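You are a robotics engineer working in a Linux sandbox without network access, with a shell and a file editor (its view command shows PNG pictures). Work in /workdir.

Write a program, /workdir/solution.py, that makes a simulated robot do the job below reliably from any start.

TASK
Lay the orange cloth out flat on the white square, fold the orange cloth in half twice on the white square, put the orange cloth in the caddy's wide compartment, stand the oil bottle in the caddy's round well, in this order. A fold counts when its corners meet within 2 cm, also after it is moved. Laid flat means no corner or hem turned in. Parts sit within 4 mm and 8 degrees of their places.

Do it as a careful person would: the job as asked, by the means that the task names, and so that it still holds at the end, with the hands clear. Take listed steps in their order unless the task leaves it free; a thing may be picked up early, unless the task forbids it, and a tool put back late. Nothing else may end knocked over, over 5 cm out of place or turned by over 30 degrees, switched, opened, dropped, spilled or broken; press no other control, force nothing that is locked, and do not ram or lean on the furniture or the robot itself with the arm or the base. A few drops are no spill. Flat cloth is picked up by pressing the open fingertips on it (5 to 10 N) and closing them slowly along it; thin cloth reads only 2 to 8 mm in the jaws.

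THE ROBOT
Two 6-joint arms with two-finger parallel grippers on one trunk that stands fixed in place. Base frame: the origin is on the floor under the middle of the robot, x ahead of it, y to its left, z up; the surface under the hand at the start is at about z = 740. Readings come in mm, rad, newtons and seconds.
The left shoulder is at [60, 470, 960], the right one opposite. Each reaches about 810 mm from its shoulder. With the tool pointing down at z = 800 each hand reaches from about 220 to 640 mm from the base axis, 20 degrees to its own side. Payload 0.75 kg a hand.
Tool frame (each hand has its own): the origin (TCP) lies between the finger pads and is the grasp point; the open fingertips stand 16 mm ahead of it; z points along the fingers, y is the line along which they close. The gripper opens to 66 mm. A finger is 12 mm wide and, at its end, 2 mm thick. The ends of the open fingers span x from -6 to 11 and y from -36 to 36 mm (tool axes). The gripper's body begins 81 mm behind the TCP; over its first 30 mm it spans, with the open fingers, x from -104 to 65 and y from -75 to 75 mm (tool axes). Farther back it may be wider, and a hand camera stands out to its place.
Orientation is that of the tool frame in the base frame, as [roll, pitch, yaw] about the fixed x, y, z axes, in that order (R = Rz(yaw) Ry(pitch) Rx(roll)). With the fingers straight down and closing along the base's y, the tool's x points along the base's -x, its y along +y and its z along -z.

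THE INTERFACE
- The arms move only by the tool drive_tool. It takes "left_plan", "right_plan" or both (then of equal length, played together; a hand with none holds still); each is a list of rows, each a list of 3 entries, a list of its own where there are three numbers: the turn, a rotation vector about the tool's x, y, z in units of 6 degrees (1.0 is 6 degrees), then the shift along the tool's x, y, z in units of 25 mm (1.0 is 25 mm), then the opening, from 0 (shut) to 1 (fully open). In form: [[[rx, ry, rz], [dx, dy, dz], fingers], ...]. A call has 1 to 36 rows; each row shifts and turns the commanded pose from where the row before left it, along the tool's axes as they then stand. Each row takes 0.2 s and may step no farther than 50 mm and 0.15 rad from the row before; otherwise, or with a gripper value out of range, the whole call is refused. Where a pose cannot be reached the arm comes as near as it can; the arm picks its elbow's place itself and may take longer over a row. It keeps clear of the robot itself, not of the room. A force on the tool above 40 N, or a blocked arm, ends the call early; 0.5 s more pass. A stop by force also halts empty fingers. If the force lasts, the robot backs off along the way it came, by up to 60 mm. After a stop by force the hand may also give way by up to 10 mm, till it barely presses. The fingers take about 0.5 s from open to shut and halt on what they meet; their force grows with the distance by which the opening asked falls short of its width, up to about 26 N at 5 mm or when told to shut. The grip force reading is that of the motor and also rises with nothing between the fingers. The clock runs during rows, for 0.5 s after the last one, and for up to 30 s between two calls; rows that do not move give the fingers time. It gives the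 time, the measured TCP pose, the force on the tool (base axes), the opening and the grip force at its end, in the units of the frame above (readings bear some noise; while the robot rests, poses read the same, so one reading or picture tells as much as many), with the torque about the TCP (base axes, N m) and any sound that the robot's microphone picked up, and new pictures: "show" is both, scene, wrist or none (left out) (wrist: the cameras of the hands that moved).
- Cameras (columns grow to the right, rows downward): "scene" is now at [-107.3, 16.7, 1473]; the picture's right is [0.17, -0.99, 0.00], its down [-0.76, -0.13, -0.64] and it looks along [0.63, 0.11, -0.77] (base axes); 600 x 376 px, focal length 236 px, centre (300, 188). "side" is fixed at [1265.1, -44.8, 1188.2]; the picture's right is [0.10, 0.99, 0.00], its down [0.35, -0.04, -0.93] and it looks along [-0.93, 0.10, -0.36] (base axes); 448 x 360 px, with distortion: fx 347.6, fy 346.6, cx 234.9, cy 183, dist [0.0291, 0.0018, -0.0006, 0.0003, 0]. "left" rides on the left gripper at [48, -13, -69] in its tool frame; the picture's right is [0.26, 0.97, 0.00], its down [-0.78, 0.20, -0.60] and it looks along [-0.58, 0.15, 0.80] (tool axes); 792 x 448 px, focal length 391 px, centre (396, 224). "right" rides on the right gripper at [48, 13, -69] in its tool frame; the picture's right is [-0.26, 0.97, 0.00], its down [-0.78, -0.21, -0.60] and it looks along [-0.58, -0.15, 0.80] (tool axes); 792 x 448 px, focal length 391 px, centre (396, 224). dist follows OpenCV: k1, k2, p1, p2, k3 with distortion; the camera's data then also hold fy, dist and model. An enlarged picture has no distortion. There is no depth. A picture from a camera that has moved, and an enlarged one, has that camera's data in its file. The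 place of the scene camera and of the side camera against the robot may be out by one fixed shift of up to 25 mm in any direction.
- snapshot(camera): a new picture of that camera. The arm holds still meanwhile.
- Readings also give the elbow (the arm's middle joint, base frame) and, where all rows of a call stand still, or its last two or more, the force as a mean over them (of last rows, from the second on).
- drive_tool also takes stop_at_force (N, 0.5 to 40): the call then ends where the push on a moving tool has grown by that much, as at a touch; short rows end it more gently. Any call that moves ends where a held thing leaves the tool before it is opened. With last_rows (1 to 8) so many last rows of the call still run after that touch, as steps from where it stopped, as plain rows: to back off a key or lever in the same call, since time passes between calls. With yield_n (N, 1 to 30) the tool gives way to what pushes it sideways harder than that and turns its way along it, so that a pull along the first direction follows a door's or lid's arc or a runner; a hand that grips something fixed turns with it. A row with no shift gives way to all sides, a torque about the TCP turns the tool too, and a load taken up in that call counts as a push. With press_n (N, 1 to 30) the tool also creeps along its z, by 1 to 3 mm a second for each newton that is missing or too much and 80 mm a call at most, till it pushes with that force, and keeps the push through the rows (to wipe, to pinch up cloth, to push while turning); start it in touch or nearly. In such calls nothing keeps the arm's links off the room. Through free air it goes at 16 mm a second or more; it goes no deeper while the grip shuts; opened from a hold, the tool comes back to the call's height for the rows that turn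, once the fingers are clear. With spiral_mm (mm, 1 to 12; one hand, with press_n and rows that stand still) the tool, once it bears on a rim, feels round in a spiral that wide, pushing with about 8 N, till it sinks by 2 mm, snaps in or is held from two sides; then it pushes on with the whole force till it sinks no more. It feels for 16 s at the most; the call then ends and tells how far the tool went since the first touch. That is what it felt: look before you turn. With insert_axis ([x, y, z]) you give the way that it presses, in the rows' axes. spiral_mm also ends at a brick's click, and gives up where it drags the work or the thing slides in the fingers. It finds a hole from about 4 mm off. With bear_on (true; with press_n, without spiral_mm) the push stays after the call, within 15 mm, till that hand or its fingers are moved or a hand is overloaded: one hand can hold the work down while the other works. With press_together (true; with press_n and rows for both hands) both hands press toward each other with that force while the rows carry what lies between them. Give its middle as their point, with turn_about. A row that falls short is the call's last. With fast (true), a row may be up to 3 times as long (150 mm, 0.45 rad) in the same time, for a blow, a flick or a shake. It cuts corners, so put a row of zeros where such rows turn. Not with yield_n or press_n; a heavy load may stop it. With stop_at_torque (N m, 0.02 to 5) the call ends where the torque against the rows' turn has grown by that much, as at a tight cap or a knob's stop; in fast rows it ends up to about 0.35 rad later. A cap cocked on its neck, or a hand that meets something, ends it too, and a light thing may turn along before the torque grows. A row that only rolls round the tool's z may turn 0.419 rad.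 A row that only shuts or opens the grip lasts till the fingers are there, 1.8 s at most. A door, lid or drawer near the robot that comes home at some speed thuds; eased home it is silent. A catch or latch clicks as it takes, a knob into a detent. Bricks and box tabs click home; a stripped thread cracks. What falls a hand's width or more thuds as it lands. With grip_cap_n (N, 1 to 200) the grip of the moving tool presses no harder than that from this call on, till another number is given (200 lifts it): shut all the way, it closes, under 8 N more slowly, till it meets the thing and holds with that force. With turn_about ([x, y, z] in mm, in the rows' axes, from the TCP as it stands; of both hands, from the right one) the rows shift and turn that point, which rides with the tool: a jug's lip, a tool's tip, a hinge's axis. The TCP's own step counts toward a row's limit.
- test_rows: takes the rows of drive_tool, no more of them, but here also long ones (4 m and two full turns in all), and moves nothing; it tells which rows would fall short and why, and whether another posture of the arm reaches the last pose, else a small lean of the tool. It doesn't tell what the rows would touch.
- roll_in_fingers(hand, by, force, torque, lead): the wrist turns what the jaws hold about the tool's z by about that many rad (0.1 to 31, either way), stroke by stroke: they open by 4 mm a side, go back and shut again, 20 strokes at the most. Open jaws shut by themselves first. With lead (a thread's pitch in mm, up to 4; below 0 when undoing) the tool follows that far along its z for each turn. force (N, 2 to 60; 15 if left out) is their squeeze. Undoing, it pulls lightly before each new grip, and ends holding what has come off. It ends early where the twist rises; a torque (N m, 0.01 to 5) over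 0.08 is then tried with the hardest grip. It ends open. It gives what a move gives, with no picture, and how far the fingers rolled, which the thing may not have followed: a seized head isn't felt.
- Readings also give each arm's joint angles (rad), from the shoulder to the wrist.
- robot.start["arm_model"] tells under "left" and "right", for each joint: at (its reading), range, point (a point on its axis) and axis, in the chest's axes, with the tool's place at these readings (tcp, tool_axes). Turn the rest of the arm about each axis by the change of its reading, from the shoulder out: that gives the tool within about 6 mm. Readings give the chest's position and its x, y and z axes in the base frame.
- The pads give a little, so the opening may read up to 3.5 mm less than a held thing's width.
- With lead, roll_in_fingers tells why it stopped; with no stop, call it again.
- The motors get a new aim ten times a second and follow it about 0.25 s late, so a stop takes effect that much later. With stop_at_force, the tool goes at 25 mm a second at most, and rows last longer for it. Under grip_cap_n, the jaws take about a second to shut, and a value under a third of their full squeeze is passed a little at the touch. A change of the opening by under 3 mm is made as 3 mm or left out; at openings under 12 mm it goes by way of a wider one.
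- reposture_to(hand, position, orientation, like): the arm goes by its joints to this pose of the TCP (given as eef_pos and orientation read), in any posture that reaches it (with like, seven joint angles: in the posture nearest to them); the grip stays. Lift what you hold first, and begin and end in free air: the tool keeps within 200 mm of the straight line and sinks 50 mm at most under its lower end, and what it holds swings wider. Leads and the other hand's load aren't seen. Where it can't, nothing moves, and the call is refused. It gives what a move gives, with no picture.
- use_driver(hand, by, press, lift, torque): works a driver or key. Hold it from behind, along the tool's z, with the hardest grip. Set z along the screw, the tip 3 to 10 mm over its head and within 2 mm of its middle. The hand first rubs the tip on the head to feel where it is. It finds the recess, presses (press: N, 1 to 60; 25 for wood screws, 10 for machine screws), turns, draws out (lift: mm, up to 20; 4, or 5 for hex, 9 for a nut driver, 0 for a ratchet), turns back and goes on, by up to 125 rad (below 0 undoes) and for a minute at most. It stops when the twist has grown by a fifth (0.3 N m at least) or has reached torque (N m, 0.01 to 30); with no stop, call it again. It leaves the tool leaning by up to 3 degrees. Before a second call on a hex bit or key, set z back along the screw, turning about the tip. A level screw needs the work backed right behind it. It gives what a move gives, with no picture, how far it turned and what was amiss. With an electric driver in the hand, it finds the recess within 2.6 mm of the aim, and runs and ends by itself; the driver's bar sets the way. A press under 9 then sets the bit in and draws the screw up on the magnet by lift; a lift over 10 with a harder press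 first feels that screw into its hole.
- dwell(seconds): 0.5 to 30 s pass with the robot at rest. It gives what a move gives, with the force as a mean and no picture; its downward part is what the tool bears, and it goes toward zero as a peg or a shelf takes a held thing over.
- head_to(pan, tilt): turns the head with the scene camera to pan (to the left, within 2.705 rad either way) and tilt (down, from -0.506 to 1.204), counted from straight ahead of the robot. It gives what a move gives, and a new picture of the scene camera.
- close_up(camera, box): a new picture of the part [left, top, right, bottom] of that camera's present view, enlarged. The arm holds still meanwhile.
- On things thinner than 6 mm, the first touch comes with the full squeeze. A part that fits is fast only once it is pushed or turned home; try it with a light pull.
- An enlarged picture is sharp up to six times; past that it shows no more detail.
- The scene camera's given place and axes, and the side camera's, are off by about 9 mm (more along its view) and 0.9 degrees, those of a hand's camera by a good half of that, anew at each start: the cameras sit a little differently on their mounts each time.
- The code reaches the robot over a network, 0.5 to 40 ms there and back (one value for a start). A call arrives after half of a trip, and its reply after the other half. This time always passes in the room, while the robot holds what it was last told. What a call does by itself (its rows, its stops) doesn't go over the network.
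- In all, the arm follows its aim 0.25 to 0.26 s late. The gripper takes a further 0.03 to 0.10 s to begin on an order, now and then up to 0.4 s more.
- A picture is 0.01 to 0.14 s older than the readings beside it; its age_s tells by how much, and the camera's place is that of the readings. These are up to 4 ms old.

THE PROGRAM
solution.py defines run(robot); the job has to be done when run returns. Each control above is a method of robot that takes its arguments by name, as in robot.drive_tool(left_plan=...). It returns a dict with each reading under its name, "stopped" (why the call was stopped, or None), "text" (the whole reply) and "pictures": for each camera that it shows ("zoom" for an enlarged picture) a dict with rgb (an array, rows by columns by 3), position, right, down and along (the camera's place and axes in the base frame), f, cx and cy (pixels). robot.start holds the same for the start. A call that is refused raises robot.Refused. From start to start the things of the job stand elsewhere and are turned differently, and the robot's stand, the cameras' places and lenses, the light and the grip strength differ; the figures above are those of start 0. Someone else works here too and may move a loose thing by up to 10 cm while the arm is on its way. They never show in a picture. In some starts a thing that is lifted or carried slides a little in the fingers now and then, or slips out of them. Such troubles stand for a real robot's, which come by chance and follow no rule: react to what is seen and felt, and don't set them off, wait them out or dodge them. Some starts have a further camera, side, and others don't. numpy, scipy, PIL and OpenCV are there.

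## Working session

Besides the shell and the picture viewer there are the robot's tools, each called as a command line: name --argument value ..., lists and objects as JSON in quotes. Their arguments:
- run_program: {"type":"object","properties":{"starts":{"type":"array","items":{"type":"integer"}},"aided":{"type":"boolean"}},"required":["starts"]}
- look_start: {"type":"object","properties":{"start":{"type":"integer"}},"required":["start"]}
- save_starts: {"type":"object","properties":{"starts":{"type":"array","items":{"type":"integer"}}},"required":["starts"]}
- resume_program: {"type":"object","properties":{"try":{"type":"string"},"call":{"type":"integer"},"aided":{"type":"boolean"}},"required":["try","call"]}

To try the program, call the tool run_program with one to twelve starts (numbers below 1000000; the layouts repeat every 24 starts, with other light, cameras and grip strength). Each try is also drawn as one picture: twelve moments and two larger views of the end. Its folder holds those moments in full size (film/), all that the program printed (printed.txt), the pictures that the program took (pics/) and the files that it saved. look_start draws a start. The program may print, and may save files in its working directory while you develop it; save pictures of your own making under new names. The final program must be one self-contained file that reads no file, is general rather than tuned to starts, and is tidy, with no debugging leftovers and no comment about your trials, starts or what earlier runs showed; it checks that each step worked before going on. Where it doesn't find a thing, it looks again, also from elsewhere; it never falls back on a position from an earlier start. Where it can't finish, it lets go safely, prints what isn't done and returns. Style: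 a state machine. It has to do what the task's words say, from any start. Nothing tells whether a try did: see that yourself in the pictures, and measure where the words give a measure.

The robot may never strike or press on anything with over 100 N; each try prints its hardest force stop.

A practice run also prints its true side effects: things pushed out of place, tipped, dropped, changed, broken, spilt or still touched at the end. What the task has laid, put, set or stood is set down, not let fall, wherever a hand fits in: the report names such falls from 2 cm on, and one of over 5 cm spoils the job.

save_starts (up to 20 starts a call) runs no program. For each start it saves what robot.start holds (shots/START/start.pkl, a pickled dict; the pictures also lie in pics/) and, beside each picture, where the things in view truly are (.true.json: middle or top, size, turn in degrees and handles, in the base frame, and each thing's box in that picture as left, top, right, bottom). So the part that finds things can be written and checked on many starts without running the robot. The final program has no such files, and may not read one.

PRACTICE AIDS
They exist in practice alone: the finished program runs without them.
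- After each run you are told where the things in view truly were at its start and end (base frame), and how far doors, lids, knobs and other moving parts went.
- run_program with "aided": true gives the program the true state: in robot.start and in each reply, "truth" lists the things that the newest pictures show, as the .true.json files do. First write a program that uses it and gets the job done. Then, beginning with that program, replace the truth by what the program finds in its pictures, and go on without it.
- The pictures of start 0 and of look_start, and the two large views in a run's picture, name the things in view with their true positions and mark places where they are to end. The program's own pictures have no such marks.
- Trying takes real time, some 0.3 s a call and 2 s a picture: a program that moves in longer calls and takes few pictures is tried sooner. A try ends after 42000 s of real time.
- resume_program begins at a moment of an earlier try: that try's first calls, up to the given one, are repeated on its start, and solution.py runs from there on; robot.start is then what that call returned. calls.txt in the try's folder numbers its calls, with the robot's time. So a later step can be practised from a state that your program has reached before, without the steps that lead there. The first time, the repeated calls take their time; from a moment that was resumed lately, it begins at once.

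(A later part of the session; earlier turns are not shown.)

```bash
cd /workdir && sed -n 300,328p src/base.py; echo ------; sed -n 1,22p src/handling.py; echo ------; cat src/grip.py src/job_look.py src/job_flat.py
```

```text
        return True

    def move(self, paths, speed=220.0, push=0.0, **options):
        """Moves hands together through equally many waypoints (tip, axes, opening); None keeps a value."""
        now = {hand: (*self.aim(hand), self.opening[hand]) for hand in paths}
        tracks = {hand: [] for hand in paths}
        for points in zip(*paths.values()):
            goals, turns, count = {}, {}, 1.0
            for hand, point in zip(paths, points):
                tip, axes, opening = (old if new is None else new
                                      for old, new in zip(now[hand], (*point, None, None)))
                tip = tip - unit(tip - SHOULDER[hand]) * max(0.0, norm(tip - SHOULDER[hand]) - TIP_REACH)
                goals[hand] = (tip, within_reach(hand, tip, axes), opening)
                turns[hand] = swing_and_twist(hand, now[hand][:2], goals[hand][:2])
                count = max(count, norm(tip - now[hand][0]) / (0.2 * speed), norm(np.append(*turns[hand])) / 0.135)
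            for share in np.linspace(0, 1, int(np.ceil(count - 1e-6)) + 1)[1:]:
                for hand in paths:
                    tip = now[hand][0] + share * (goals[hand][0] - now[hand][0])
                    swing, twist = turns[hand]
                    axes = within_reach(hand, tip, spin(share * swing) @ now[hand][1] @ spin(share * twist * UP))
                    opening = goals[hand][2]
                    if opening > 12:
                        opening = max(12.0, now[hand][2] + share * (opening - now[hand][2]))
                    tracks[hand].append((tip, axes, opening, push))
            now = goals
        return self.play(tracks, **options)

    def rest(self, hands, rows=1, **options):
        return self.play({hand: [(*self.aim(hand), self.opening[hand], 0.0)] * rows for hand in hands}, **options)
------


# ---------------------------------------------------------------- handling cloth

PRESS = 9.0  # newtons
CREEP = 1.4 * UP  # a row that doesn't move at all would wait for the fingers


class Pinch:
    """Where a hand is to pinch: the outer finger's spot, the way from it to the inner finger, and the opening.

    The inner finger stays put while the jaws shut, unless the pinch is centred. Partner is the other hand's place,
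    and thickness is what the jaws read at least when they have a good hold.
    """

    def __init__(self, hand, outer, inward, opening, centred=False, partner=None, stance=None, thickness=1.45):
        self.hand, self.opening, self.centred, self.thickness = hand, opening, centred, thickness
        self.middle = outer + unit(inward) * opening / 2
        outward = heading(radial(hand, self.middle))
        utmost = self.middle + outward * (6.0 + max(0.0, outward @ unit(inward)) * opening / 2 * (not centred))
        self.stance = stance or level_attitude(hand, raised(utmost, TABLE), bearing(inward) + np.pi / 2, partner)
        if self.middle[0] < STAND_FRONT + 7 + 0.1 * abs(self.middle[1] - SHOULDER[hand][1]):
------


class BottleGrip:
    """Where the bottle's foot is in the tool frame, and how the hand's camera corrects the well's place."""

    def __init__(self, offset, tilt, well_error):
        self.offset, self.tilt, self.well_error = offset, tilt, well_error

    def foot(self, tip, axes):
        return tip + axes @ self.offset

    def pose(self, foot, lean):
        axes = attitude(radial("left", foot), self.tilt + lean)
        return foot - axes @ self.offset, axes


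# ---------------------------------------------------------------- the job

NEAR, FAR = (3, 0), (2, 1)  # the corners for the left and the right hand
TURNED_IN = 9.5  # a corner that looks cut off by more is folded


class Job:
    """A state machine: each state is a method that acts, checks the outcome and gives the next state, or None."""

    STEPS = ("lay the cloth flat on the square", "fold it in half twice", "put it in the caddy", "stand the bottle in the well")
    HEAD_POSES = ((0.0, 0.85), (-0.25, 0.95), (0.25, 0.75))

    def __init__(self, robot):
        self.robot = robot
        self.arms = Arms(robot)
        self.eyes = Eyes(robot, self.arms)
        self.handler = Handler(self.arms)
        self.done = [False] * len(self.STEPS)
        self.spent = collections.Counter()
        self.random = np.random.default_rng(0)
        self.square, self.view, self.cloth = None, None, None
        self.well, self.caddy_yaw, self.grip = None, 0.0, None
        self.just_held, self.flaps, self.cuts = [], [], None
        self.spine_end, self.inset = None, 0.0

    def spend(self, what, most):
        self.spent[what] += 1
        return self.spent[what] <= most

    # ------------------------------------------------------------ moving about and looking

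    def park(self, hands=HANDS, wide=True):
        """Lifts the hands and takes them to the sides, out of the scene camera's way."""
        paths = {}
        for hand in hands:
            tip, axes = self.arms.aim(hand)
            place = np.array([340.0, 470.0 * SIDE[hand], 1010.0])
            if not wide:
                place = np.array([np.clip(tip[0], 330.0, 520.0), self.square[1] + 250.0 * SIDE[hand], 900.0])
                place[1] = SIDE[hand] * max(SIDE[hand] * place[1], 230.0)
            if norm(tip - place) > 30:
                paths[hand] = [(raised(tip, max(tip[2], 840.0)), axes), (place, attitude(-0.3 * SIDE[hand]), 36.0)]
        if paths:
            self.arms.move(paths, speed=240)

    def step_aside(self):
        """Takes the left hand out of the view of the caddy and the bottle."""
        tip, axes = self.arms.aim("left")
        place = np.array([290.0, 610.0, 1030.0])
        if norm(tip - place) > 30:
            self.arms.move({"left": [(raised(tip, max(tip[2], 930.0)), axes), (place, attitude(0.5))]}, speed=240)

    def find_square(self):
        """Finds the white square, and from the hands' pictures of it how the arms and cameras truly sit."""
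        self.park()
        self.eyes.turn_head(*self.HEAD_POSES[self.spent["square"]])
        middle = rough_square(self.eyes.scene(raised(rectangle(np.array([520.0, 20.0]), (680, 800)), TABLE)))
        if middle is not None:
            scene = self.eyes.scene(raised(rectangle(middle, SQUARE + 130), TABLE))
            self.square = self.eyes.calibrate(middle, scene, self.shots_around(middle))
        if self.square is not None:
            return self.take_tip
        return self.find_square if self.spend("square", len(self.HEAD_POSES) - 1) else None

    def shots_around(self, middle):
        shots = {hand: [] for hand in HANDS}
        for around, distance, height in ((1.6, 370, 260), (2.4, 270, 330), (1.4, 250, 280), (1.8, 220, 180)):
            paths = {}
            for hand in HANDS:
                tip = raised(middle + distance * heading(SIDE[hand] * around), TABLE + height + 20 * self.spent["square"])
                tip[0] = np.clip(tip[0], 290.0, 560.0)
                toward = middle - tip[:2]
                paths[hand] = [(tip, attitude(bearing(toward), np.arctan2(norm(toward), height) - 0.42), FULL_OPEN)]
            self.arms.move(paths, speed=240)
            self.arms.rest(HANDS, show="wrist")
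            for hand in HANDS:
                shots[hand].append(self.eyes.raw_wrist(hand))
        return shots

    def see_cloth(self):
        zone = rectangle(self.square + [0, -170], (680, 820))
        outline = orange_outline(self.eyes.scene(raised(zone, TABLE)), self.square)
        if outline is not None:
            low, high = outline.points.min(0), outline.points.max(0)
            zone = rectangle((low + high) / 2, np.maximum(high - low + 70, (200, 460)))
            self.view = self.eyes.scene(raised(zone, TABLE))
            outline = orange_outline(self.view, self.square) or outline
        self.cloth = outline
        return outline

    def look_elsewhere(self, state):
        return state if self.spend('look', 1) else None

    def see_caddy(self):
        """Finds the well and the caddy's heading; a well that is hidden keeps its last place."""
        view = self.eyes.scene(raised(rectangle(self.square + [20, 420], (520, 560)), CADDY_TOP))
        well = find_well(view, self.square + [100, 330], 140)
        if well is not None:
            self.well, self.caddy_yaw = well, caddy_yaw(view, well)
        return view

    def on_table(self, pinch):
        offset = pinch.middle - self.square
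        return bool(pinch.stance) and offset[0] > 14 - TABLE_FRONT and offset[1] > 14 - TABLE_RIGHT

    # ------------------------------------------------------------ states that lay the cloth flat

    def survey(self):
        """Looks at the free cloth and picks the next step from how open it lies."""
        self.done = [False] * len(self.STEPS)
        self.park(wide=False)
        cloth = self.see_cloth()
        if cloth is None:
            return self.look_elsewhere(self.survey)
        sheet = Sheet(cloth)
        slack = 1.0 + 0.12 * np.clip(self.spent["lay"] - 3, 0, 4)
        turned_in = sheet.cuts > TURNED_IN * slack
        if self.lies_open(4.0):
            rounds, before, self.cuts = self.spent["smooth"], self.cuts, sheet.cuts
            self.flaps = [k for k in range(4) if rounds == 0 or turned_in[k] and (rounds == 1 or sheet.cuts[k] < before[k] - 3)]
            if self.flaps and self.spend("smooth", 4):
                return self.smooth_corners
        if not turned_in.any() and self.lies_open(1.4 * slack):
            if self.spend("uncurl", 1):
                return self.uncurl_corners
            if self.lies_open(slack) and self.lies_on_square():
                self.done[0] = True
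                return self.fold_once
            if self.spend("tug", 2):
                return self.tug
        if cloth.area > 0.58 * CLOTH ** 2 and self.spent["hem"] < (6 if cloth.area > 0.85 * CLOTH ** 2 else 2):
            return self.take_hem
        return self.take_tip

    def lies_open(self, slack):
        """Whether the outline is a full square with straight sides."""
        sheet = Sheet(self.cloth)
        return (self.cloth.area > (1.02 - 0.035 * slack) * CLOTH ** 2 and sheet.fill > 1 - 0.015 * slack
                and max(sheet.waviness) < 9 * slack)

    def lies_on_square(self):
        return np.abs(self.cloth.points - self.square).max() < SQUARE / 2 + 1 and abs(Sheet(self.cloth).yaw) < 0.13

    def flat_place(self):
        """Where the open cloth is best laid: on the square, as near to the hands' common reach as that allows."""
        return self.square + np.clip([470.0, 0.0] - self.square, [-22, -18], [22, 18])

    def corner_pinches(self, sheet, pair, insets, opening):
        """For the left and the right corner of a pair, as far as insets names them and the hands reach them."""
        pinches = [Pinch(hand, sheet.corners[k] + insets[k] * sheet.inward[k], sheet.inward[k], opening, partner=sheet.corners[other])
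                   for hand, k, other in zip(HANDS, pair, pair[::-1]) if k in insets]
        pinches = [pinch for pinch in pinches if self.on_table(pinch)]
        if pinches:
            self.park([hand for hand in HANDS if hand not in (pinch.hand for pinch in pinches)], wide=False)
        return pinches

    def smooth_corners(self):
        """A corner that has been pinched stays folded over until a finger has pressed it flat."""
        sheet = Sheet(self.cloth)
        insets = {k: max(-3.0, min(2 * sheet.gaps[k] - 42, sheet.gaps[k] - 4)) for k in self.flaps}
        for pair in (NEAR, FAR):
            pinches = self.corner_pinches(sheet, pair, insets, FULL_OPEN)
            if pinches:
                self.handler.smooth(pinches)
        return self.survey

    def uncurl_corners(self):
        """The near corners were the last ones held; if they stayed curled up they would stand off the folded cloth."""
        for pinch in self.corner_pinches(Sheet(self.cloth), NEAR, {self.which: 0.0}, 24.0):
            self.handler.uncurl(pinch)
        return self.survey

    def slide_to(self, place):
        """Two fingertips near the leading corners slide the open cloth to a place and pull it straight."""
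        sheet = Sheet(self.cloth)
        ahead = 1.0 if place[0] > sheet.middle[0] else -1.0
        for behind, inside in ((32.0, 18.0), (45.0, 15.0), (60.0, 13.0), (80.0, 13.0), (110.0, 13.0)):
            strokes = {}
            for hand, index in zip(HANDS, FAR if ahead > 0 else NEAR):
                inset = np.array([ahead * behind, SIDE[hand] * inside])
                goal = place + np.array([ahead * np.mean(sheet.sides[::2]), SIDE[hand] * (sheet.sides[2 - int(ahead)] + 8)]) / 2
                strokes[hand] = (sheet.corners[index] - turned(inset, sheet.yaw), goal - inset)
            if self.handler.drag(strokes):
                return True
        return False

    def tug(self):
        return self.survey if self.slide_to(self.flat_place()) else self.take_hem

    def take_tip(self):
        """The right hand takes the likeliest corner and draws the cloth out by it."""
        self.park()
        cloth = self.see_cloth()
        if cloth is None:
            return self.look_elsewhere(self.take_tip)
        tips = [(corner_odds(self.view, cloth, tip) + self.random.uniform(0.0, 0.3), tip) for tip in cloth.tips]
        tips += [(-9.0, Tip(point, unit(cloth.middle - point))) for point in cloth.points[::20]]
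        choices = []
        for odds, tip in tips:
            pinch = Pinch.at_tip("right", tip, opening=30.0 + 8.0 * min(self.spent["miss"], 2))
            if self.on_table(pinch):
                again = any(norm(tip.place - spot) < 50 for spot in self.just_held)
                choices.append((odds - 0.5 * pinch.tilt - 2.0 * pinch.askew - 2.5 * again, pinch))
        self.just_held, self.spent["hem"] = [], 0
        if not choices:
            return self.fetch
        pinch = max(choices, key=lambda choice: choice[0])[1]
        start = np.array([max(335.0, self.square[0] - 225), min(self.square[1] + 160, 175.0)])
        if self.handler.pinch([pinch]) and self.handler.lay_kite(start, start + 540 * heading(-1.36)):
            self.spent["miss"] = self.spent["tail"] = self.spent["apex"] = 0
            return self.take_tail
        self.spent["miss"] += 1
        self.handler.let_go(["right"])
        return self.take_tip

    def fetch(self):
        """The left hand brings cloth that the right one can't reach to the middle of the table."""
        cloth = self.cloth
        pinches = [Pinch("left", point, cloth.middle - point, 40.0) for point in cloth.points[::10]]
        pinches = [pinch for pinch in pinches if self.on_table(pinch)]
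        if not pinches or not self.spend("fetch", 4):
            return None
        if self.handler.pinch([min(pinches, key=lambda pinch: pinch.tilt + pinch.askew + pinch.middle[1] / 500)]):
            self.arms.move({"left": [(self.arms.aim("left")[0] + 40 * UP,), (np.array([400.0, -60.0, TABLE + 40]),)]})
        self.handler.let_go(["left"])
        return self.take_tip

    def drop_anchor(self):
        self.just_held = [self.arms.pose("right")[0][:2]]
        self.handler.let_go(list(self.handler.held) or ["right"])
        return self.take_tip

    def take_tail(self):
        """The left hand takes the hem near the far end; stretched between the hands, the cloth hangs as a triangle."""
        cloth = self.see_cloth()
        if cloth is None:
            return self.drop_anchor
        anchor = self.arms.pose("right")[0][:2]
        reaches = np.linalg.norm(cloth.points - anchor, axis=1)
        index = int(np.argmax(reaches))
        tail, choices = cloth.points[index], []
        for way in (1, -1):
            steps = int(np.clip(cloth.edge_from(index, way)[2] - 26, 46, 80) / Outline.STEP)
            before, spot, after = cloth.points[(index + way * steps + np.array([-9, 0, 9])) % len(reaches)]
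            pinch = Pinch.along_hem("left", spot, way * (after - before), turned(after - before, np.pi / 2), 9.0, 36.0)
            spread = abs(cross2(unit(spot - tail), unit(anchor - tail)))
            if self.on_table(pinch) and spread > 0.4:
                choices.append((min(spread, 0.75) + steps / 100 - 0.2 * pinch.tilt, pinch))
        if not choices or reaches.max() < 352 - 14 * min(self.spent["short"], 3):
            self.spent["short"] += 1
            return self.drop_anchor
        if not self.handler.pinch([max(choices, key=lambda choice: choice[0])[1]]):
            self.handler.let_go(["left"])
            self.park(["left"])
            return self.take_tail if self.spend("tail", 3) else self.drop_anchor
        span = norm(self.arms.pose("left")[0][:2] - anchor) + 5
        start = np.array([max(275.0, self.square[0] - 275), min(self.square[1] + 140, 175.0) - span / 2])
        if not self.handler.lay(start, start + [335, 0], 240.0, span):
            self.handler.let_go(HANDS)
            return self.survey
        self.handler.let_go(["left"])
        return self.take_apex

    def take_apex(self):
        """The triangle's apex is a neighbour of the held corner; by these two the cloth hangs open."""
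        self.park(["left"], wide=False)
        cloth = self.see_cloth()
        if cloth is None or not self.handler.holds("right"):
            return self.drop_anchor
        anchor = self.arms.pose("right")[0][:2]
        apex = cloth.farthest(cloth.points @ heading(np.pi + 0.25))
        pinch = Pinch.at_tip("left", apex, anchor)
        if not (self.on_table(pinch) and 205 < norm(apex.place - anchor) < 335):
            return self.drop_anchor
        if not self.handler.pinch([pinch]):
            self.handler.let_go(["left"])
            return self.take_apex if self.spend("apex", 3) else self.drop_anchor
        return self.lay_open

    def take_hem(self):
        """Both hands take two neighbouring corners of the roughly spread cloth.

        Taken by its far corners the cloth is laid down turned over, so what was tucked under comes to lie on top.
        """
        sheet, choices = Sheet(self.cloth), []
        is_open = self.lies_open(4.0)
        tips = sheet.tips
        if is_open:
            tips = [Tip(corner + gap * inward, inward) if cut > TURNED_IN else tip
                    for tip, corner, inward, gap, cut in zip(tips, sheet.corners, sheet.inward, sheet.gaps, sheet.cuts)]
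        for pair in [FAR] if is_open and self.spent["back"] < 2 else (FAR, NEAR, (0, 1), (2, 3)):
            left, right = sorted((tips[k] for k in pair), key=lambda tip: -tip.place[1])
            line = left.place - right.place
            pinches = [Pinch.at_tip("left", left, right.place), Pinch.at_tip("right", right, left.place)]
            clean = left.cornerness + right.cornerness
            if (all(map(self.on_table, pinches)) and 205 < norm(line) < 335 and unit(line)[1] > 0.3
                    and (clean > 1.2 or self.cloth.area > 0.75 * CLOTH ** 2)):
                again = sum(norm(tip.place - spot) < 60 for tip in (left, right) for spot in self.just_held)
                value = 0.5 * clean - 0.4 * again - sum(0.3 * p.tilt + p.askew for p in pinches) + unit(line)[1]
                choices.append((value + 0.4 * (pair == FAR) + self.random.uniform(0, 0.15), pinches))
        if not choices:
            if is_open and self.spend("back", 2):
                self.slide_to(np.array([max(430.0, self.square[0] - 125), 0.6 * self.square[1]]))
                self.park(wide=False)
                return self.take_hem if self.see_cloth() else self.survey
            return self.take_tip
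        self.spent["hem"] += 1
        if not self.handler.pinch(max(choices, key=lambda choice: choice[0])[1]):
            self.handler.let_go(HANDS)
            return self.survey
        return self.lay_open

    def lay_open(self):
        """Hung by two corners, the cloth falls open; it is laid toward the robot so that the free hem trails."""
        span = norm(self.arms.pose("left")[0] - self.arms.pose("right")[0])
        span += np.clip(276 - span, 3, 16)
        y = self.flat_place()[1]
        end = max(np.clip(self.square[0] - 155, 287.0, 315.0), self.square[0] - TABLE_FRONT + 35)
        farthest = SHOULDER["left"][0] + np.sqrt(745.0 ** 2 - (SHOULDER["left"][1] + abs(y) - span / 2) ** 2)
        self.handler.lay(np.array([min(end + 375, farthest), y]), np.array([end, y]), 288.0, span, splay=0.7)
        self.just_held = [self.arms.pose(hand)[0][:2] for hand in HANDS]
        self.handler.slip_off(HANDS) if self.handler.early else self.handler.let_go(HANDS)
        self.spent["lay"] += 1
        self.spent["tug"] = self.spent["smooth"] = self.spent["uncurl"] = self.spent["back"] = 0
        return self.survey
```

```bash
cd /workdir && cat src/job_fold.py src/job_bottle.py src/r35.py src/r36.py src/r28.py src/e4.py src/exp_common.py
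```

```text
    # ------------------------------------------------------------ states that fold the cloth and put it away

    def fold_once(self):
        """Lifted by the middles of its side hems, the cloth hangs in half; it is laid down so, spine first."""
        arms, corners = self.arms, Sheet(self.cloth).corners
        pinches = []
        for hand, near, far in (("left", 3, 2), ("right", 0, 1)):
            middle = (corners[near] + corners[far]) / 2
            pinches.append(Pinch.along_hem(hand, middle, corners[far] - corners[near], self.cloth.middle - middle, 11.0, 40.0, True))
        if not all(map(self.on_table, pinches)):
            return self.take_hem
        if pinches[0].yaw < 0:
            pinches[0].face_about()  # the left hand needs half a turn to the right for the second fold
        if not self.handler.pinch(pinches):
            self.handler.let_go(HANDS)
            return self.survey
        self.inset = self.cloth.depth(arms.pose("left")[0])
        span = norm(arms.pose("left")[0] - arms.pose("right")[0])
        room = (SQUARE - np.mean(Sheet(self.cloth).sides[1::2])) / 2 - 8
        end = np.array([max(self.square[0] - 166, 345.0 if self.square[1] > -30 else 0.0),
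                        self.square[1] + np.clip(60 - self.square[1], -room, room)])
        if not self.handler.lay(end + [230, 0], end, 132.0, span + 2, ease=4.0):
            self.handler.let_go(HANDS)
            return self.survey
        self.spine_end = arms.pose("right")[0][:2]
        self.handler.let_go(["right"], sweep=(-22.0, 0.0))
        return self.fold_twice

    def fold_twice(self):
        """The left hand, which has kept its hold, folds the strip's left half onto the right one."""
        self.park(["right"])
        sheet = Sheet(self.cloth) if self.see_cloth() else None
        start = self.arms.pose("left")[0][:2]
        along = unit(self.spine_end - start)
        edge = sheet and crossing((start, along), (sheet.corners[0], unit(sheet.corners[1] - sheet.corners[0])))
        if edge is None or norm(edge - self.spine_end) > 35 or not 125 < sheet.sides[0] < 175:
            self.handler.let_go(["left"])
            return self.survey
        self.handler.fan(edge + turned([self.overshoot - self.inset, -self.shy], bearing(along)))
        return self.check_quarter

    def check_quarter(self):
        self.step_aside()
        if self.see_cloth() is None:
            return self.survey
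        sides = Sheet(self.cloth).sides
        if sides.min() < 120 or sides.max() > 180:
            return self.survey
        self.done[1] = True
        return self.take_spine

    def take_spine(self):
        """The left hand takes the middle of the last fold, which faces the caddy and wraps all the layers."""
        self.see_caddy()
        if self.well is None:
            return self.look_elsewhere(self.check_quarter)
        corners = Sheet(self.cloth).corners
        inward = turned(unit(corners[2] - corners[3]), -np.pi / 2)
        pinch = Pinch("left", corners[2:].mean(0) - 6 * inward, inward, 40.0, stance=(bearing(inward) + np.pi / 2, 0.0))
        if not self.on_table(pinch):
            return self.survey
        pinch.axes = within_reach("left", raised(pinch.middle + 24 * inward, TABLE), pinch.rolled(-0.18))
        if not self.handler.pinch([pinch]):
            self.handler.let_go(["left"])
            return self.check_quarter if self.spend("spine", 3) else None
        return self.stow_cloth

    def stow_cloth(self):
        """Trailing behind the hand, the folded cloth slides over the caddy's wall and sinks into the compartment."""
        arms = self.arms
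        tip = arms.aim("left")[0]
        arms.move({"left": [(raised(tip[:2] - 25 * self.handler.held["left"].line, TABLE + 40), attitude(self.caddy_yaw))]}, speed=110)
        middle, way = self.well - WELL_TO_COMPARTMENT * heading(self.caddy_yaw), heading(self.caddy_yaw + np.pi / 2)
        path = ((-175, 75), (-40, 75), (42, 48), (72, 20))
        self.handler.put_down({"left": [(raised(middle + gone * way, TABLE + height), attitude(self.caddy_yaw))
                                        for gone, height in path]}, 110)
        self.handler.let_go(["left"], sweep=4 * way, floor=CADDY_FLOOR)
        return self.check_stowed

    def check_stowed(self):
        self.step_aside()
        self.look_caddy()
        self.done[2] = True
        return self.take_bottle

    # ------------------------------------------------------------ states that stand the bottle in the well

    def look_down(self, place, back, z, tilt):
        """The left hand's picture from just above a place."""
        yaw = radial("left", place)
        spot, tip = place - back * heading(yaw), self.arms.aim("left")[0]
        height = max(z, TABLE + BOTTLE_HEIGHT + 45)
        self.arms.move({"left": [(raised(tip, max(tip[2], height)),),
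                                 (raised(spot, height), attitude(yaw, tilt), FULL_OPEN), (raised(spot, z),)]})
        self.arms.rest(["left"], show="wrist")
        return self.eyes.wrist("left")

    def see_bottle(self, view):
        """The bottle's foot, wherever it stands upright; or None."""
        for floor, around, reach in ((TABLE, self.square + [40, 480], 220), (CADDY_TOP, self.well, 110)):
            place = find_bottle(view, around, reach, floor)
            if place is not None:
                return raised(place, floor)
        return None

    def take_bottle(self):
        self.step_aside()
        view = self.see_caddy()
        foot = self.see_bottle(view) if self.well is not None else None
        if not self.spend("bottle", 8):
            return None
        if foot is None:
            return self.look_elsewhere(self.take_bottle)
        yaw = radial("left", self.well)
        stance = level_attitude("left", raised(self.well + 12 * heading(yaw), 870), yaw)
        tilt = max(0.18, stance[1] if stance else 0.6)
        well = find_well(self.look_down(self.well, 38, CADDY_TOP + 78, tilt), self.well, 25)
        if well is None:
            return self.take_bottle
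        place = find_bottle(self.look_down(foot[:2], 12, foot[2] + BOTTLE_HEIGHT + 34, tilt), foot[:2], 40, foot[2], False)
        if place is None:
            return self.take_bottle
        outward = raised(heading(radial("left", place)), 0.0)
        grip = raised(place, foot[2] + 60) + 2 * outward
        self.arms.move({"left": [(grip + 45 * UP - 8 * outward,), (grip,), (None, None, 46.0), (None, None, 0.0), (None,)]},
                       speed=120)
        tip, axes = self.arms.pose("left")
        self.grip = BottleGrip(axes.T @ (raised(place, foot[2]) - tip) * [1, 0, 1], tilt, well - self.well)
        return self.carry_bottle if self.holds_bottle() else self.leave_bottle

    def holds_bottle(self):
        return abs(self.arms.width("left") - BOTTLE + 2) < 4

    def move_bottle(self, feet, speed):
        """Takes the held bottle's foot through (place, lean) pairs. True if it is still in the jaws."""
        path = [self.grip.pose(foot, lean) for foot, lean in feet]
        return self.arms.move({"left": path}, speed=speed, through_slips=False) and self.holds_bottle()

    def carry_bottle(self):
        """Low round the caddy to the side of the well, then up and over it."""
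        foot = self.grip.foot(*self.arms.pose("left"))
        local = turned(foot[:2] - self.well, -self.caddy_yaw)
        low = max(foot[2], TABLE) + 14
        side = self.well + turned([-10.0, np.sign(local[1]) * (COMPARTMENT[1] / 2 + 55)], self.caddy_yaw)
        if abs(local[1]) < COMPARTMENT[1] / 2 + 25:
            side = foot[:2]
        if not self.move_bottle([(raised(foot, low), 0.0), (raised(side, low), 0.0)], 55):
            return self.leave_bottle
        before = self.well
        self.see_caddy()
        if self.well is None or norm(self.well - before) < 2.5:
            self.well = before
        over = raised(self.well + self.grip.well_error, CADDY_TOP + 18)
        if not self.move_bottle([(raised(side, over[2]), 0.0), (over, 0.0)], 55):
            return self.leave_bottle
        return self.insert_bottle

    def insert_bottle(self):
        """The leaning bottle dips its edge into the well, which centres it; then it is righted and lowered."""
        rim = raised(self.well + self.grip.well_error, CADDY_TOP)
        outward = raised(heading(radial("left", rim)), 0.0)

        def dipped(lean, depth, beyond):
            return rim + beyond * outward + (BOTTLE / 2 * np.sin(lean) - depth) * UP, lean

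        if not self.move_bottle([dipped(0.3, -6.0, 3.0)], 60):
            return self.leave_bottle
        rim = rim - np.clip(self.arms.miss("left"), -3, 3)
        self.move_bottle([dipped(0.3, 5.0, 2.0), dipped(0.3, 7.0, -1.0)], 20)
        self.move_bottle([dipped(lean, depth, -2.0) for lean, depth in ((0.24, 7.5), (0.18, 8.0), (0.12, 9.0), (0.06, 10.0))]
                         + [dipped(0.0, 11.0, 0.0)], 20)
        if self.arms.miss("left")[2] < 6:
            self.move_bottle([dipped(0.0, CADDY_TOP - CADDY_FLOOR + 1.0, 0.0)], 35)
        if self.holds_bottle() and self.grip.foot(*self.arms.pose("left"))[2] > CADDY_TOP - 12 and self.spend("insertion", 4):
            self.move_bottle([dipped(0.0, -14.0, 0.0)], 60)
            self.grip.well_error = self.grip.well_error + turned([2.5, 0.0], 2.4 * self.spent["insertion"])
            return self.insert_bottle
        return self.leave_bottle

    def leave_bottle(self):
        """Sets down what is still held where it is, opens the hand and lifts it clear."""
        arms = self.arms
        if arms.width("left") > 15 and self.grip.foot(*arms.pose("left"))[2] > CADDY_FLOOR + 4:
            arms.move({"left": [(raised(arms.aim("left")[0], TABLE + 56),)]}, speed=25, stop_at_force=12)
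        tip, axes = arms.pose("left")
        arms.move({"left": [(tip, axes), (None, None, 48.0), (None, None, FULL_OPEN), (None,)]})
        arms.move({"left": [(tip - 45 * axes[:, 2],), (raised(tip - 45 * axes[:, 2], tip[2] + 110),)]}, speed=120)
        return self.check_bottle

    def check_bottle(self):
        """The cap has to stand over the well, at the height of a bottle on the well's floor."""
        self.step_aside()
        view = self.eyes.scene(raised(rectangle(self.well + [50, 0], (330, 300)), CADDY_TOP))
        self.done[3] = find_bottle(view, self.well, 12, CADDY_FLOOR, False) is not None
        return None if self.done[3] else self.take_bottle
def d(J, tag, P, side=False):
    if side: side_view(J, tag, raised(P, 760), 150)
    else: J.eyes.scene(raised(rectangle(P, (300, 400)), TABLE))
    J.t = truth(J.robot.seen) or J.t; C = TC(J)[J.ids]
    s = '%-7s Tl-Bl %s Tr-Br %s mid-mid %s max %d base %s' % (tag, (C[2] - C[3]).round().astype(int).tolist(), (C[1] - C[0]).round().astype(int).tolist(), ((C[2] + C[3] - C[0] - C[1]) / 2).round().astype(int).tolist(), max(norm(a - b) for a in C for b in C), C[0].round()); print(s); builtins.print(s)
def run(robot):
    J = restore(robot, ST); A, H = J.arms, J.handler; H.held = dict(left=None); J.ids = IDS[START]; V = dict(dict(h=35., lean=0., over=6., peel=75., mode='fan', back=17.), **VAR); builtins.print(V)
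    J.park(['right']); J.see_cloth(); sheet = Sheet(J.cloth); F = sheet.middle + [0, -50]; d(J, 'strip', F)
    start = A.pose('left')[0][:2]; along = unit(np.array(SPINE) - start)
    edge = crossing((start, along), (sheet.corners[0], unit(sheet.corners[1] - sheet.corners[0])))
    target = edge + turned([V['over'] - INSET, -2.], bearing(along))
    along = unit(target - start); across = turned(along, np.pi / 2); pivot = (start + target) / 2 - V['back'] * across
    yaw = wrapped(bearing(A.aim("left")[1][:2, 1]) - np.pi / 2)
    def mirrored(angle, height, share=1.0, lean=0.):
        normal = turned(along, angle)
        return (raised(start + 2 * share * normal * ((pivot - start) @ normal), TABLE + height), leant(attitude(yaw - share * (np.pi - 2 * angle)), turned(across, 2 * angle), lean))
    if V['mode'] == 'fan':
        peel = [mirrored(np.pi / 4, height, share) for share, height in ((0.15, 35.0), (0.5, V['peel']), (1.0, V['h'] + 5))]
        circle = [mirrored(np.pi / 4 * left, np.interp(left, [0.0, 0.15, 0.7, 1.0], [12.0 + 4 * V['lean'], V['h'], V['h'], V['h'] + 5]), 1., V['lean'] * np.interp(left, [.5, 1], [1, 0])) for left in np.linspace(1, 0, 9)[1:]]
        A.move({'left': peel + circle[:3]}, speed=110); d(J, 'c3', F)
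        A.move({'left': circle[3:6]}, speed=110); d(J, 'c6', F)
        A.move({'left': circle[6:]}, speed=110)
    d(J, 'held', F, True)
    if V['lean']: H.slip_off(['left'])
    else: H.let_go(['left'], sweep=-22 * across, floor=TABLE + 4)
    J.park(['left'], wide=False); d(J, 'free', F, True); J.zoom('quarter_z', F + [0, -30], (220, 260))
def d(J, tag, P, side=False):
    if side: side_view(J, tag, raised(P, 760), 130)
    else: J.eyes.scene(raised(rectangle(P, (300, 400)), TABLE))
    J.t = truth(J.robot.seen) or J.t; C = TC(J)[J.ids]
    s = '%-7s Tl-Bl %s Tr-Br %s mid-mid %s max %d base %s' % (tag, (C[2] - C[3]).round().astype(int).tolist(), (C[1] - C[0]).round().astype(int).tolist(), ((C[2] + C[3] - C[0] - C[1]) / 2).round().astype(int).tolist(), max(norm(a - b) for a in C for b in C), C[0].round()); print(s); builtins.print(s)
def run(robot):
    J = restore(robot, ST); A, H = J.arms, J.handler; J.ids = IDS[START]; V = dict(dict(roll=.75, op=34., depth=8., follow=0., end=.6, gone=66., h=24.), **VAR); builtins.print(V)
    J.step_aside(); J.see_caddy(); J.see_cloth(); sh = Sheet(J.cloth); F = sh.middle; d(J, 'quarter', F)
    c = sh.corners; inward = turned(unit(c[2] - c[3]), -np.pi / 2); place = c[2:].mean(0); roll, op = V['roll'], V['op']
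    ax = leant(attitude(bearing(inward) + np.pi / 2), inward, roll); n = raised(inward, 0) * np.cos(roll) + UP * np.sin(roll)
    def at(dd, h=0.): return raised(place + dd * inward, TABLE + .3 + 2 * np.sin(roll) + h) + n * op / 2, ax, op
    A.move({'left': [at(-30, 70), at(-22, 25), at(-18, 10)]})
    s = at(-16)[0]; p = H.press_on({'left': s})['left'][0]; dz = (p - s)[2]
    A.move({'left': [at(-16, dz + .5)]}); A.move({'left': [at(V['depth'], dz)]}, speed=45); d(J, 'under', place, True)
    t = A.aim('left')[0]
    A.play({'left': [(t - V['follow'] * n * (op - w) / 2 + CREEP * (k % 2), ax, w, 0.) for k, w in enumerate((op - 7, op - 14, 13., 0., 0.), 1)]}); d(J, 'shut', place, True); builtins.print('w', A.width('left'))
    tip = A.aim('left')[0]; A.move({'left': [(raised(tip[:2] - 22 * inward, TABLE + 38), ax)]}, speed=110); d(J, 'lifted', F)
    M, way = J.well - WELL_TO_COMPARTMENT * heading(J.caddy_yaw), heading(J.caddy_yaw + np.pi / 2)
    path = ((-175, 75, .75), (-40, 75, .7), (V['gone'] - 26, 50, V['end']), (V['gone'], V['h'], V['end']))
    pts = [(raised(M + g * way, TABLE + h), leant(attitude(J.caddy_yaw), -way, r)) for g, h, r in path]
    A.move({'left': pts[:2]}, speed=110); d(J, 'wall', M - 90 * way)
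    A.move({'left': pts[2:]}, speed=110); d(J, 'in', M, True)
    t, a = A.aim('left')
    A.move({'left': [(t + CREEP, None, 16.), (t + 3 * UP, None, 22.), (t - 30 * a[:, 2] + 3 * UP,), (t - 60 * a[:, 2] + 30 * UP,)]}, speed=80)
    J.step_aside(); d(J, 'stowed', M); J.zoom('stowed_z', M, (280, 300))
def rel(J, tag):
    if not J.t or not hasattr(J, 'ids'): return
    C = TC(J); print('REL', tag, {n: (C[k] - C[J.ids['Br']]).round().astype(int).tolist() for n, k in J.ids.items() if n != 'Br'}, 'max', int(max(norm(C[i] - C[j]) for i in range(4) for j in range(i))))
class Exp(Dev):
    def fold_once(self):
        C = TC(self); r = np.argsort(C[:, 1])[:2]; l = np.argsort(C[:, 1])[2:]; r = r[np.argsort(C[r, 0])]; l = l[np.argsort(C[l, 0])]
        self.ids = dict(Br=r[0], Tr=r[1], Tl=l[1], Bl=l[0]); return super().fold_once()
    def spread(self):
        super().spread(); rel(self, self.tag)
    def fold_twice(self):
        self.tag = 'check_half'; return super().fold_twice()
    def check_quarter(self):
        s = super().check_quarter()
        if self.cloth is not None:
            sh = Sheet(self.cloth); self.zoom('quarter_z', sh.middle, (200, 230))
        return s
def run(robot):
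    J = begin(robot, Exp); A = J.arms; state = J.survey if getattr(robot, "flat", False) else J.take_tip
    while state and (A.last['time_s'] < 400 or J.done[0]):
        state = step(J, state)
    print('END', state, A.last['time_s'], J.done)

import inspect
def chain(n=2):
    names = [f.function for f in inspect.stack(0)[2:9] if f.function not in ('move', 'play', 'rest', 'step', 'run', '<dictcomp>', 'wrapped_put')]
    return '<'.join(names[:n])
class Dev(Job):
    n = 0; tag = ''; overshoot = 1.; shy = 2.; t = None; dS = np.zeros(2)
    def __init__(self, robot):
        super().__init__(robot); A = self.arms; H = self.handler; play = A.play; put = H.put_down
        def logged(tracks, **k):
            ok = play(tracks, **k); who = chain()
            if not who.startswith(('park', 'shots', 'step_aside', 'let_go')) or not ok:
                print(f"  {who:24s}{'' if ok else ' CUT'} t={A.last['time_s']:.1f}" + ''.join(f" | {h[0]} {A.pose(h)[0]} lag{A.miss(h)} F{np.round(A.last[h + '_contact_force']).astype(int)} w{A.width(h)}" for h in tracks))
            return ok
        def wrapped_put(*a, **k):
            self.hang(); return put(*a, **k)
        pinch = H.pinch
        def logged_pinch(ps, **k):
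            C = TC(self) if self.t else None
            print('  PINCH', [(p.hand[0], p.middle.round().tolist(), 'yaw %.2f tilt %.2f askew %.2f op %d' % (p.yaw, p.tilt, p.askew, p.opening), C is not None and int(np.linalg.norm(C[:, :2] - (p.middle - p.line * (p.opening / 2 - 2)), axis=1).min())) for p in ps])
            return pinch(ps, **k)
        A.play, H.put_down, H.pinch = logged, wrapped_put, logged_pinch
    def hang(self):
        A = self.arms; hs = [h for h in HANDS if h in self.handler.held]
        if not hs: return
        P = np.mean([A.pose(h)[0] for h in hs], 0); z = P[2]
        v = self.eyes.scene(np.vstack([raised(rectangle(P, (240, 380)), TABLE), raised(rectangle(P, (60, 380)), z + 30)]))
        self.t = truth(self.robot.seen); self.keep('hang', v, None, self.t)
        if self.t: print('   hand->corners', {h: np.linalg.norm(TC(self) - A.pose(h)[0], axis=1).round().astype(int).tolist() for h in hs})
    def see_cloth(self):
        o = super().see_cloth(); self.t = truth(self.robot.seen)
        self.keep(self.tag, self.view, o, self.t)
        if o is not None and (o.area > .7 * 9e4 or self.tag.startswith('check')):
            s = Sheet(o); print('   sheet sides', s.sides, 'fill %.3f' % s.fill, 'gaps', s.gaps, 'cuts', s.cuts, 'wav', np.array(s.waviness), 'yaw %.2f' % s.yaw, 'mid', s.middle - self.square)
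        if self.t and self.tag.startswith('check'): self.spread()
        return o
    def spread(self):
        C = TC(self); print('   SPREAD', self.tag, sorted(int(norm(C[i] - C[j])) for i in range(4) for j in range(i)))
    def look_caddy(self):
        M = self.well - WELL_TO_COMPARTMENT * heading(self.caddy_yaw)
        v = self.eyes.scene(raised(rectangle(M, (280, 300)), 760)); self.t = truth(self.robot.seen); self.keep('stowed', v, None, self.t); self.spread()
    def keep(self, tag, v, o, t):
        self.n += 1
        print('LOOK', self.n, tag, 'area %.2f' % (o.area / 9e4) if o else None, t and np.array(t['own_corners']).astype(int).tolist(), t and (t['lies_open'], t['top_z']), 'real %d' % (time.time() - T0))
        pickle.dump(dict(rgb=v.rgb.astype(np.uint8), position=v.position, right=v.axes[:, 0], down=v.axes[:, 1], along=v.axes[:, 2], f=v.f, cx=v.centre[0] + .5, cy=v.centre[1] + .5, square=self.square, truth=t, hands={h: (*self.arms.pose(h), self.arms.width(h)) for h in HANDS}, dS=self.dS, well=self.well, caddy_yaw=self.caddy_yaw), open(f'v{self.n:02d}_{tag}.pkl', 'wb'))
        im = np.ascontiguousarray(v.rgb.astype(np.uint8)[..., ::-1])
        if o:
            cv2.polylines(im, [v.project(raised(o.points, 741.5)).round().astype(np.int32)], True, (255, 0, 0), 1)
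            for p in o.tips:
                u = v.project(raised(p.place, 741.5)).astype(int); cv2.putText(im, '%d/%.1f' % (np.degrees(p.angle), p.cornerness), tuple(u), 0, .4, (0, 90, 0), 1)
        if t:
            for k, c in enumerate(t['own_corners']):
                cv2.circle(im, tuple(v.project(np.array(c) + np.r_[self.dS, 0]).astype(int)), 3, (0, 0, 255), -1)
        cv2.imwrite(f'a{self.n:02d}_{tag}.jpg', im)
    def zoom(self, tag, P, r):
        v = self.eyes.scene(raised(rectangle(P, r), TABLE)); self.keep(tag, v, None, self.t)
    def wrist_view(self, tag, hand):
        self.arms.rest([hand], show='wrist'); self.keep(tag, self.eyes.wrist(hand), None, self.t)

class Spy:
    def __init__(self, robot):
        self.r = robot; self.start = robot.start; self.Refused = robot.Refused; self.seen = robot.start; self.calls = 0
    def __getattr__(self, name):
        def call(**k):
            r = getattr(self.r, name)(**k); self.calls += 1
            if name == 'close_up' or r.get('pictures'): self.seen = r
            if r.get('stopped') or 'out of reach' in r['text']: print('  STOP', name, r.get('stopped'), [l for l in r['text'].split('\n') if 'out of reach' in l])
            for l in r['text'].split('\n'):
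                if 'sound' in l or 'hear' in l or 'microphone' in l: print('  SOUND', l)
            return r
        return call

def begin(robot, cls=Dev):
    J = cls(Spy(robot)); A = J.arms; state = J.find_square
    while state == J.find_square: state = step(J, state)
    S = J.square; t = truth(robot.start, 'white square')
    J.dS = S - np.array(t['top'][:2]) if t else np.zeros(2); print('dS', J.dS)
    print('STATE', dict(square=S.tolist(), dS=J.dS.tolist(), offsets={h: A.offsets[h].round(5).tolist() for h in HANDS}, mount={h: J.eyes.mount[h].round(5).tolist() for h in HANDS}, pos=J.eyes.whole.position.tolist(), axes=J.eyes.whole.axes.tolist()))
    J.var = int(round(robot.start['left_eef_pos'][0] * 10))
    return J

def TC(J): return np.array(J.t['own_corners']) + np.r_[J.dS, 0]
def step(J, state):
    J.tag = state.__name__; print('##', J.tag, J.arms.last['time_s'], 'call', J.robot.calls); return state()

def restore(robot, st, cls=Dev):
    J = cls(Spy(robot)); A = J.arms
    J.square, J.dS = np.array(st['square']), np.array(st['dS'])
    for h in HANDS:
        A.offsets[h] = np.array(st['offsets'][h]); J.eyes.mount[h] = np.array(st['mount'][h]); A.aims[h] = A.pose(h)
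    J.eyes.whole = View(robot.snapshot(camera='scene')['pictures']['scene']).placed(np.array(st['pos']), np.array(st['axes']))
    J.var = 0
    return J

import time, pickle, builtins
_LOG = open('log.txt', 'w')
def print(*a):
    builtins.print(*a, file=_LOG, flush=True)
T0 = time.time()
np.set_printoptions(precision=1, suppress=True, linewidth=200)
def log(A, tag):
    s = f"{tag:10s} t={A.last['time_s']:.1f} real={time.time()-T0:.0f}"
    for h in HANDS:
        s += f" | {h[0]} aim{A.aim[h][0]} got{A.read(h)[0]} F{A.force(h)} w{A.width(h)}"
    print(s)
def truth(r, name='orange cloth'):
    for t in r.get('truth') or []:
        if t['name'] == name: return t
def proj(c, P):
    d = np.asarray(P, float) - c['position']
    return np.stack([c['cx'] + c['f'] * (d @ c['right']) / (d @ c['along']), c['cy'] + c['f'] * (d @ c['down']) / (d @ c['along'])], -1)
def zoom(robot, name, cam, P, r):
    uv = proj(cam, P); k = cam['f'] * r / ((np.asarray(P) - cam['position']) @ cam['along'])
    H, W = cam['rgb'].shape[:2]
    rep = robot.close_up(camera=name, box=[int(max(0, uv[0] - k)), int(max(0, uv[1] - k)), int(min(W, uv[0] + k)), int(min(H, uv[1] + k))])
    t = truth(rep)
    if t: print('   cloth', t.get('own_corners'), t.get('lies_open'), t.get('top_z'), {k: v for k, v in t.items() if k not in ('own_corners','lies_open','top_z','name','corners')})
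    return rep
```

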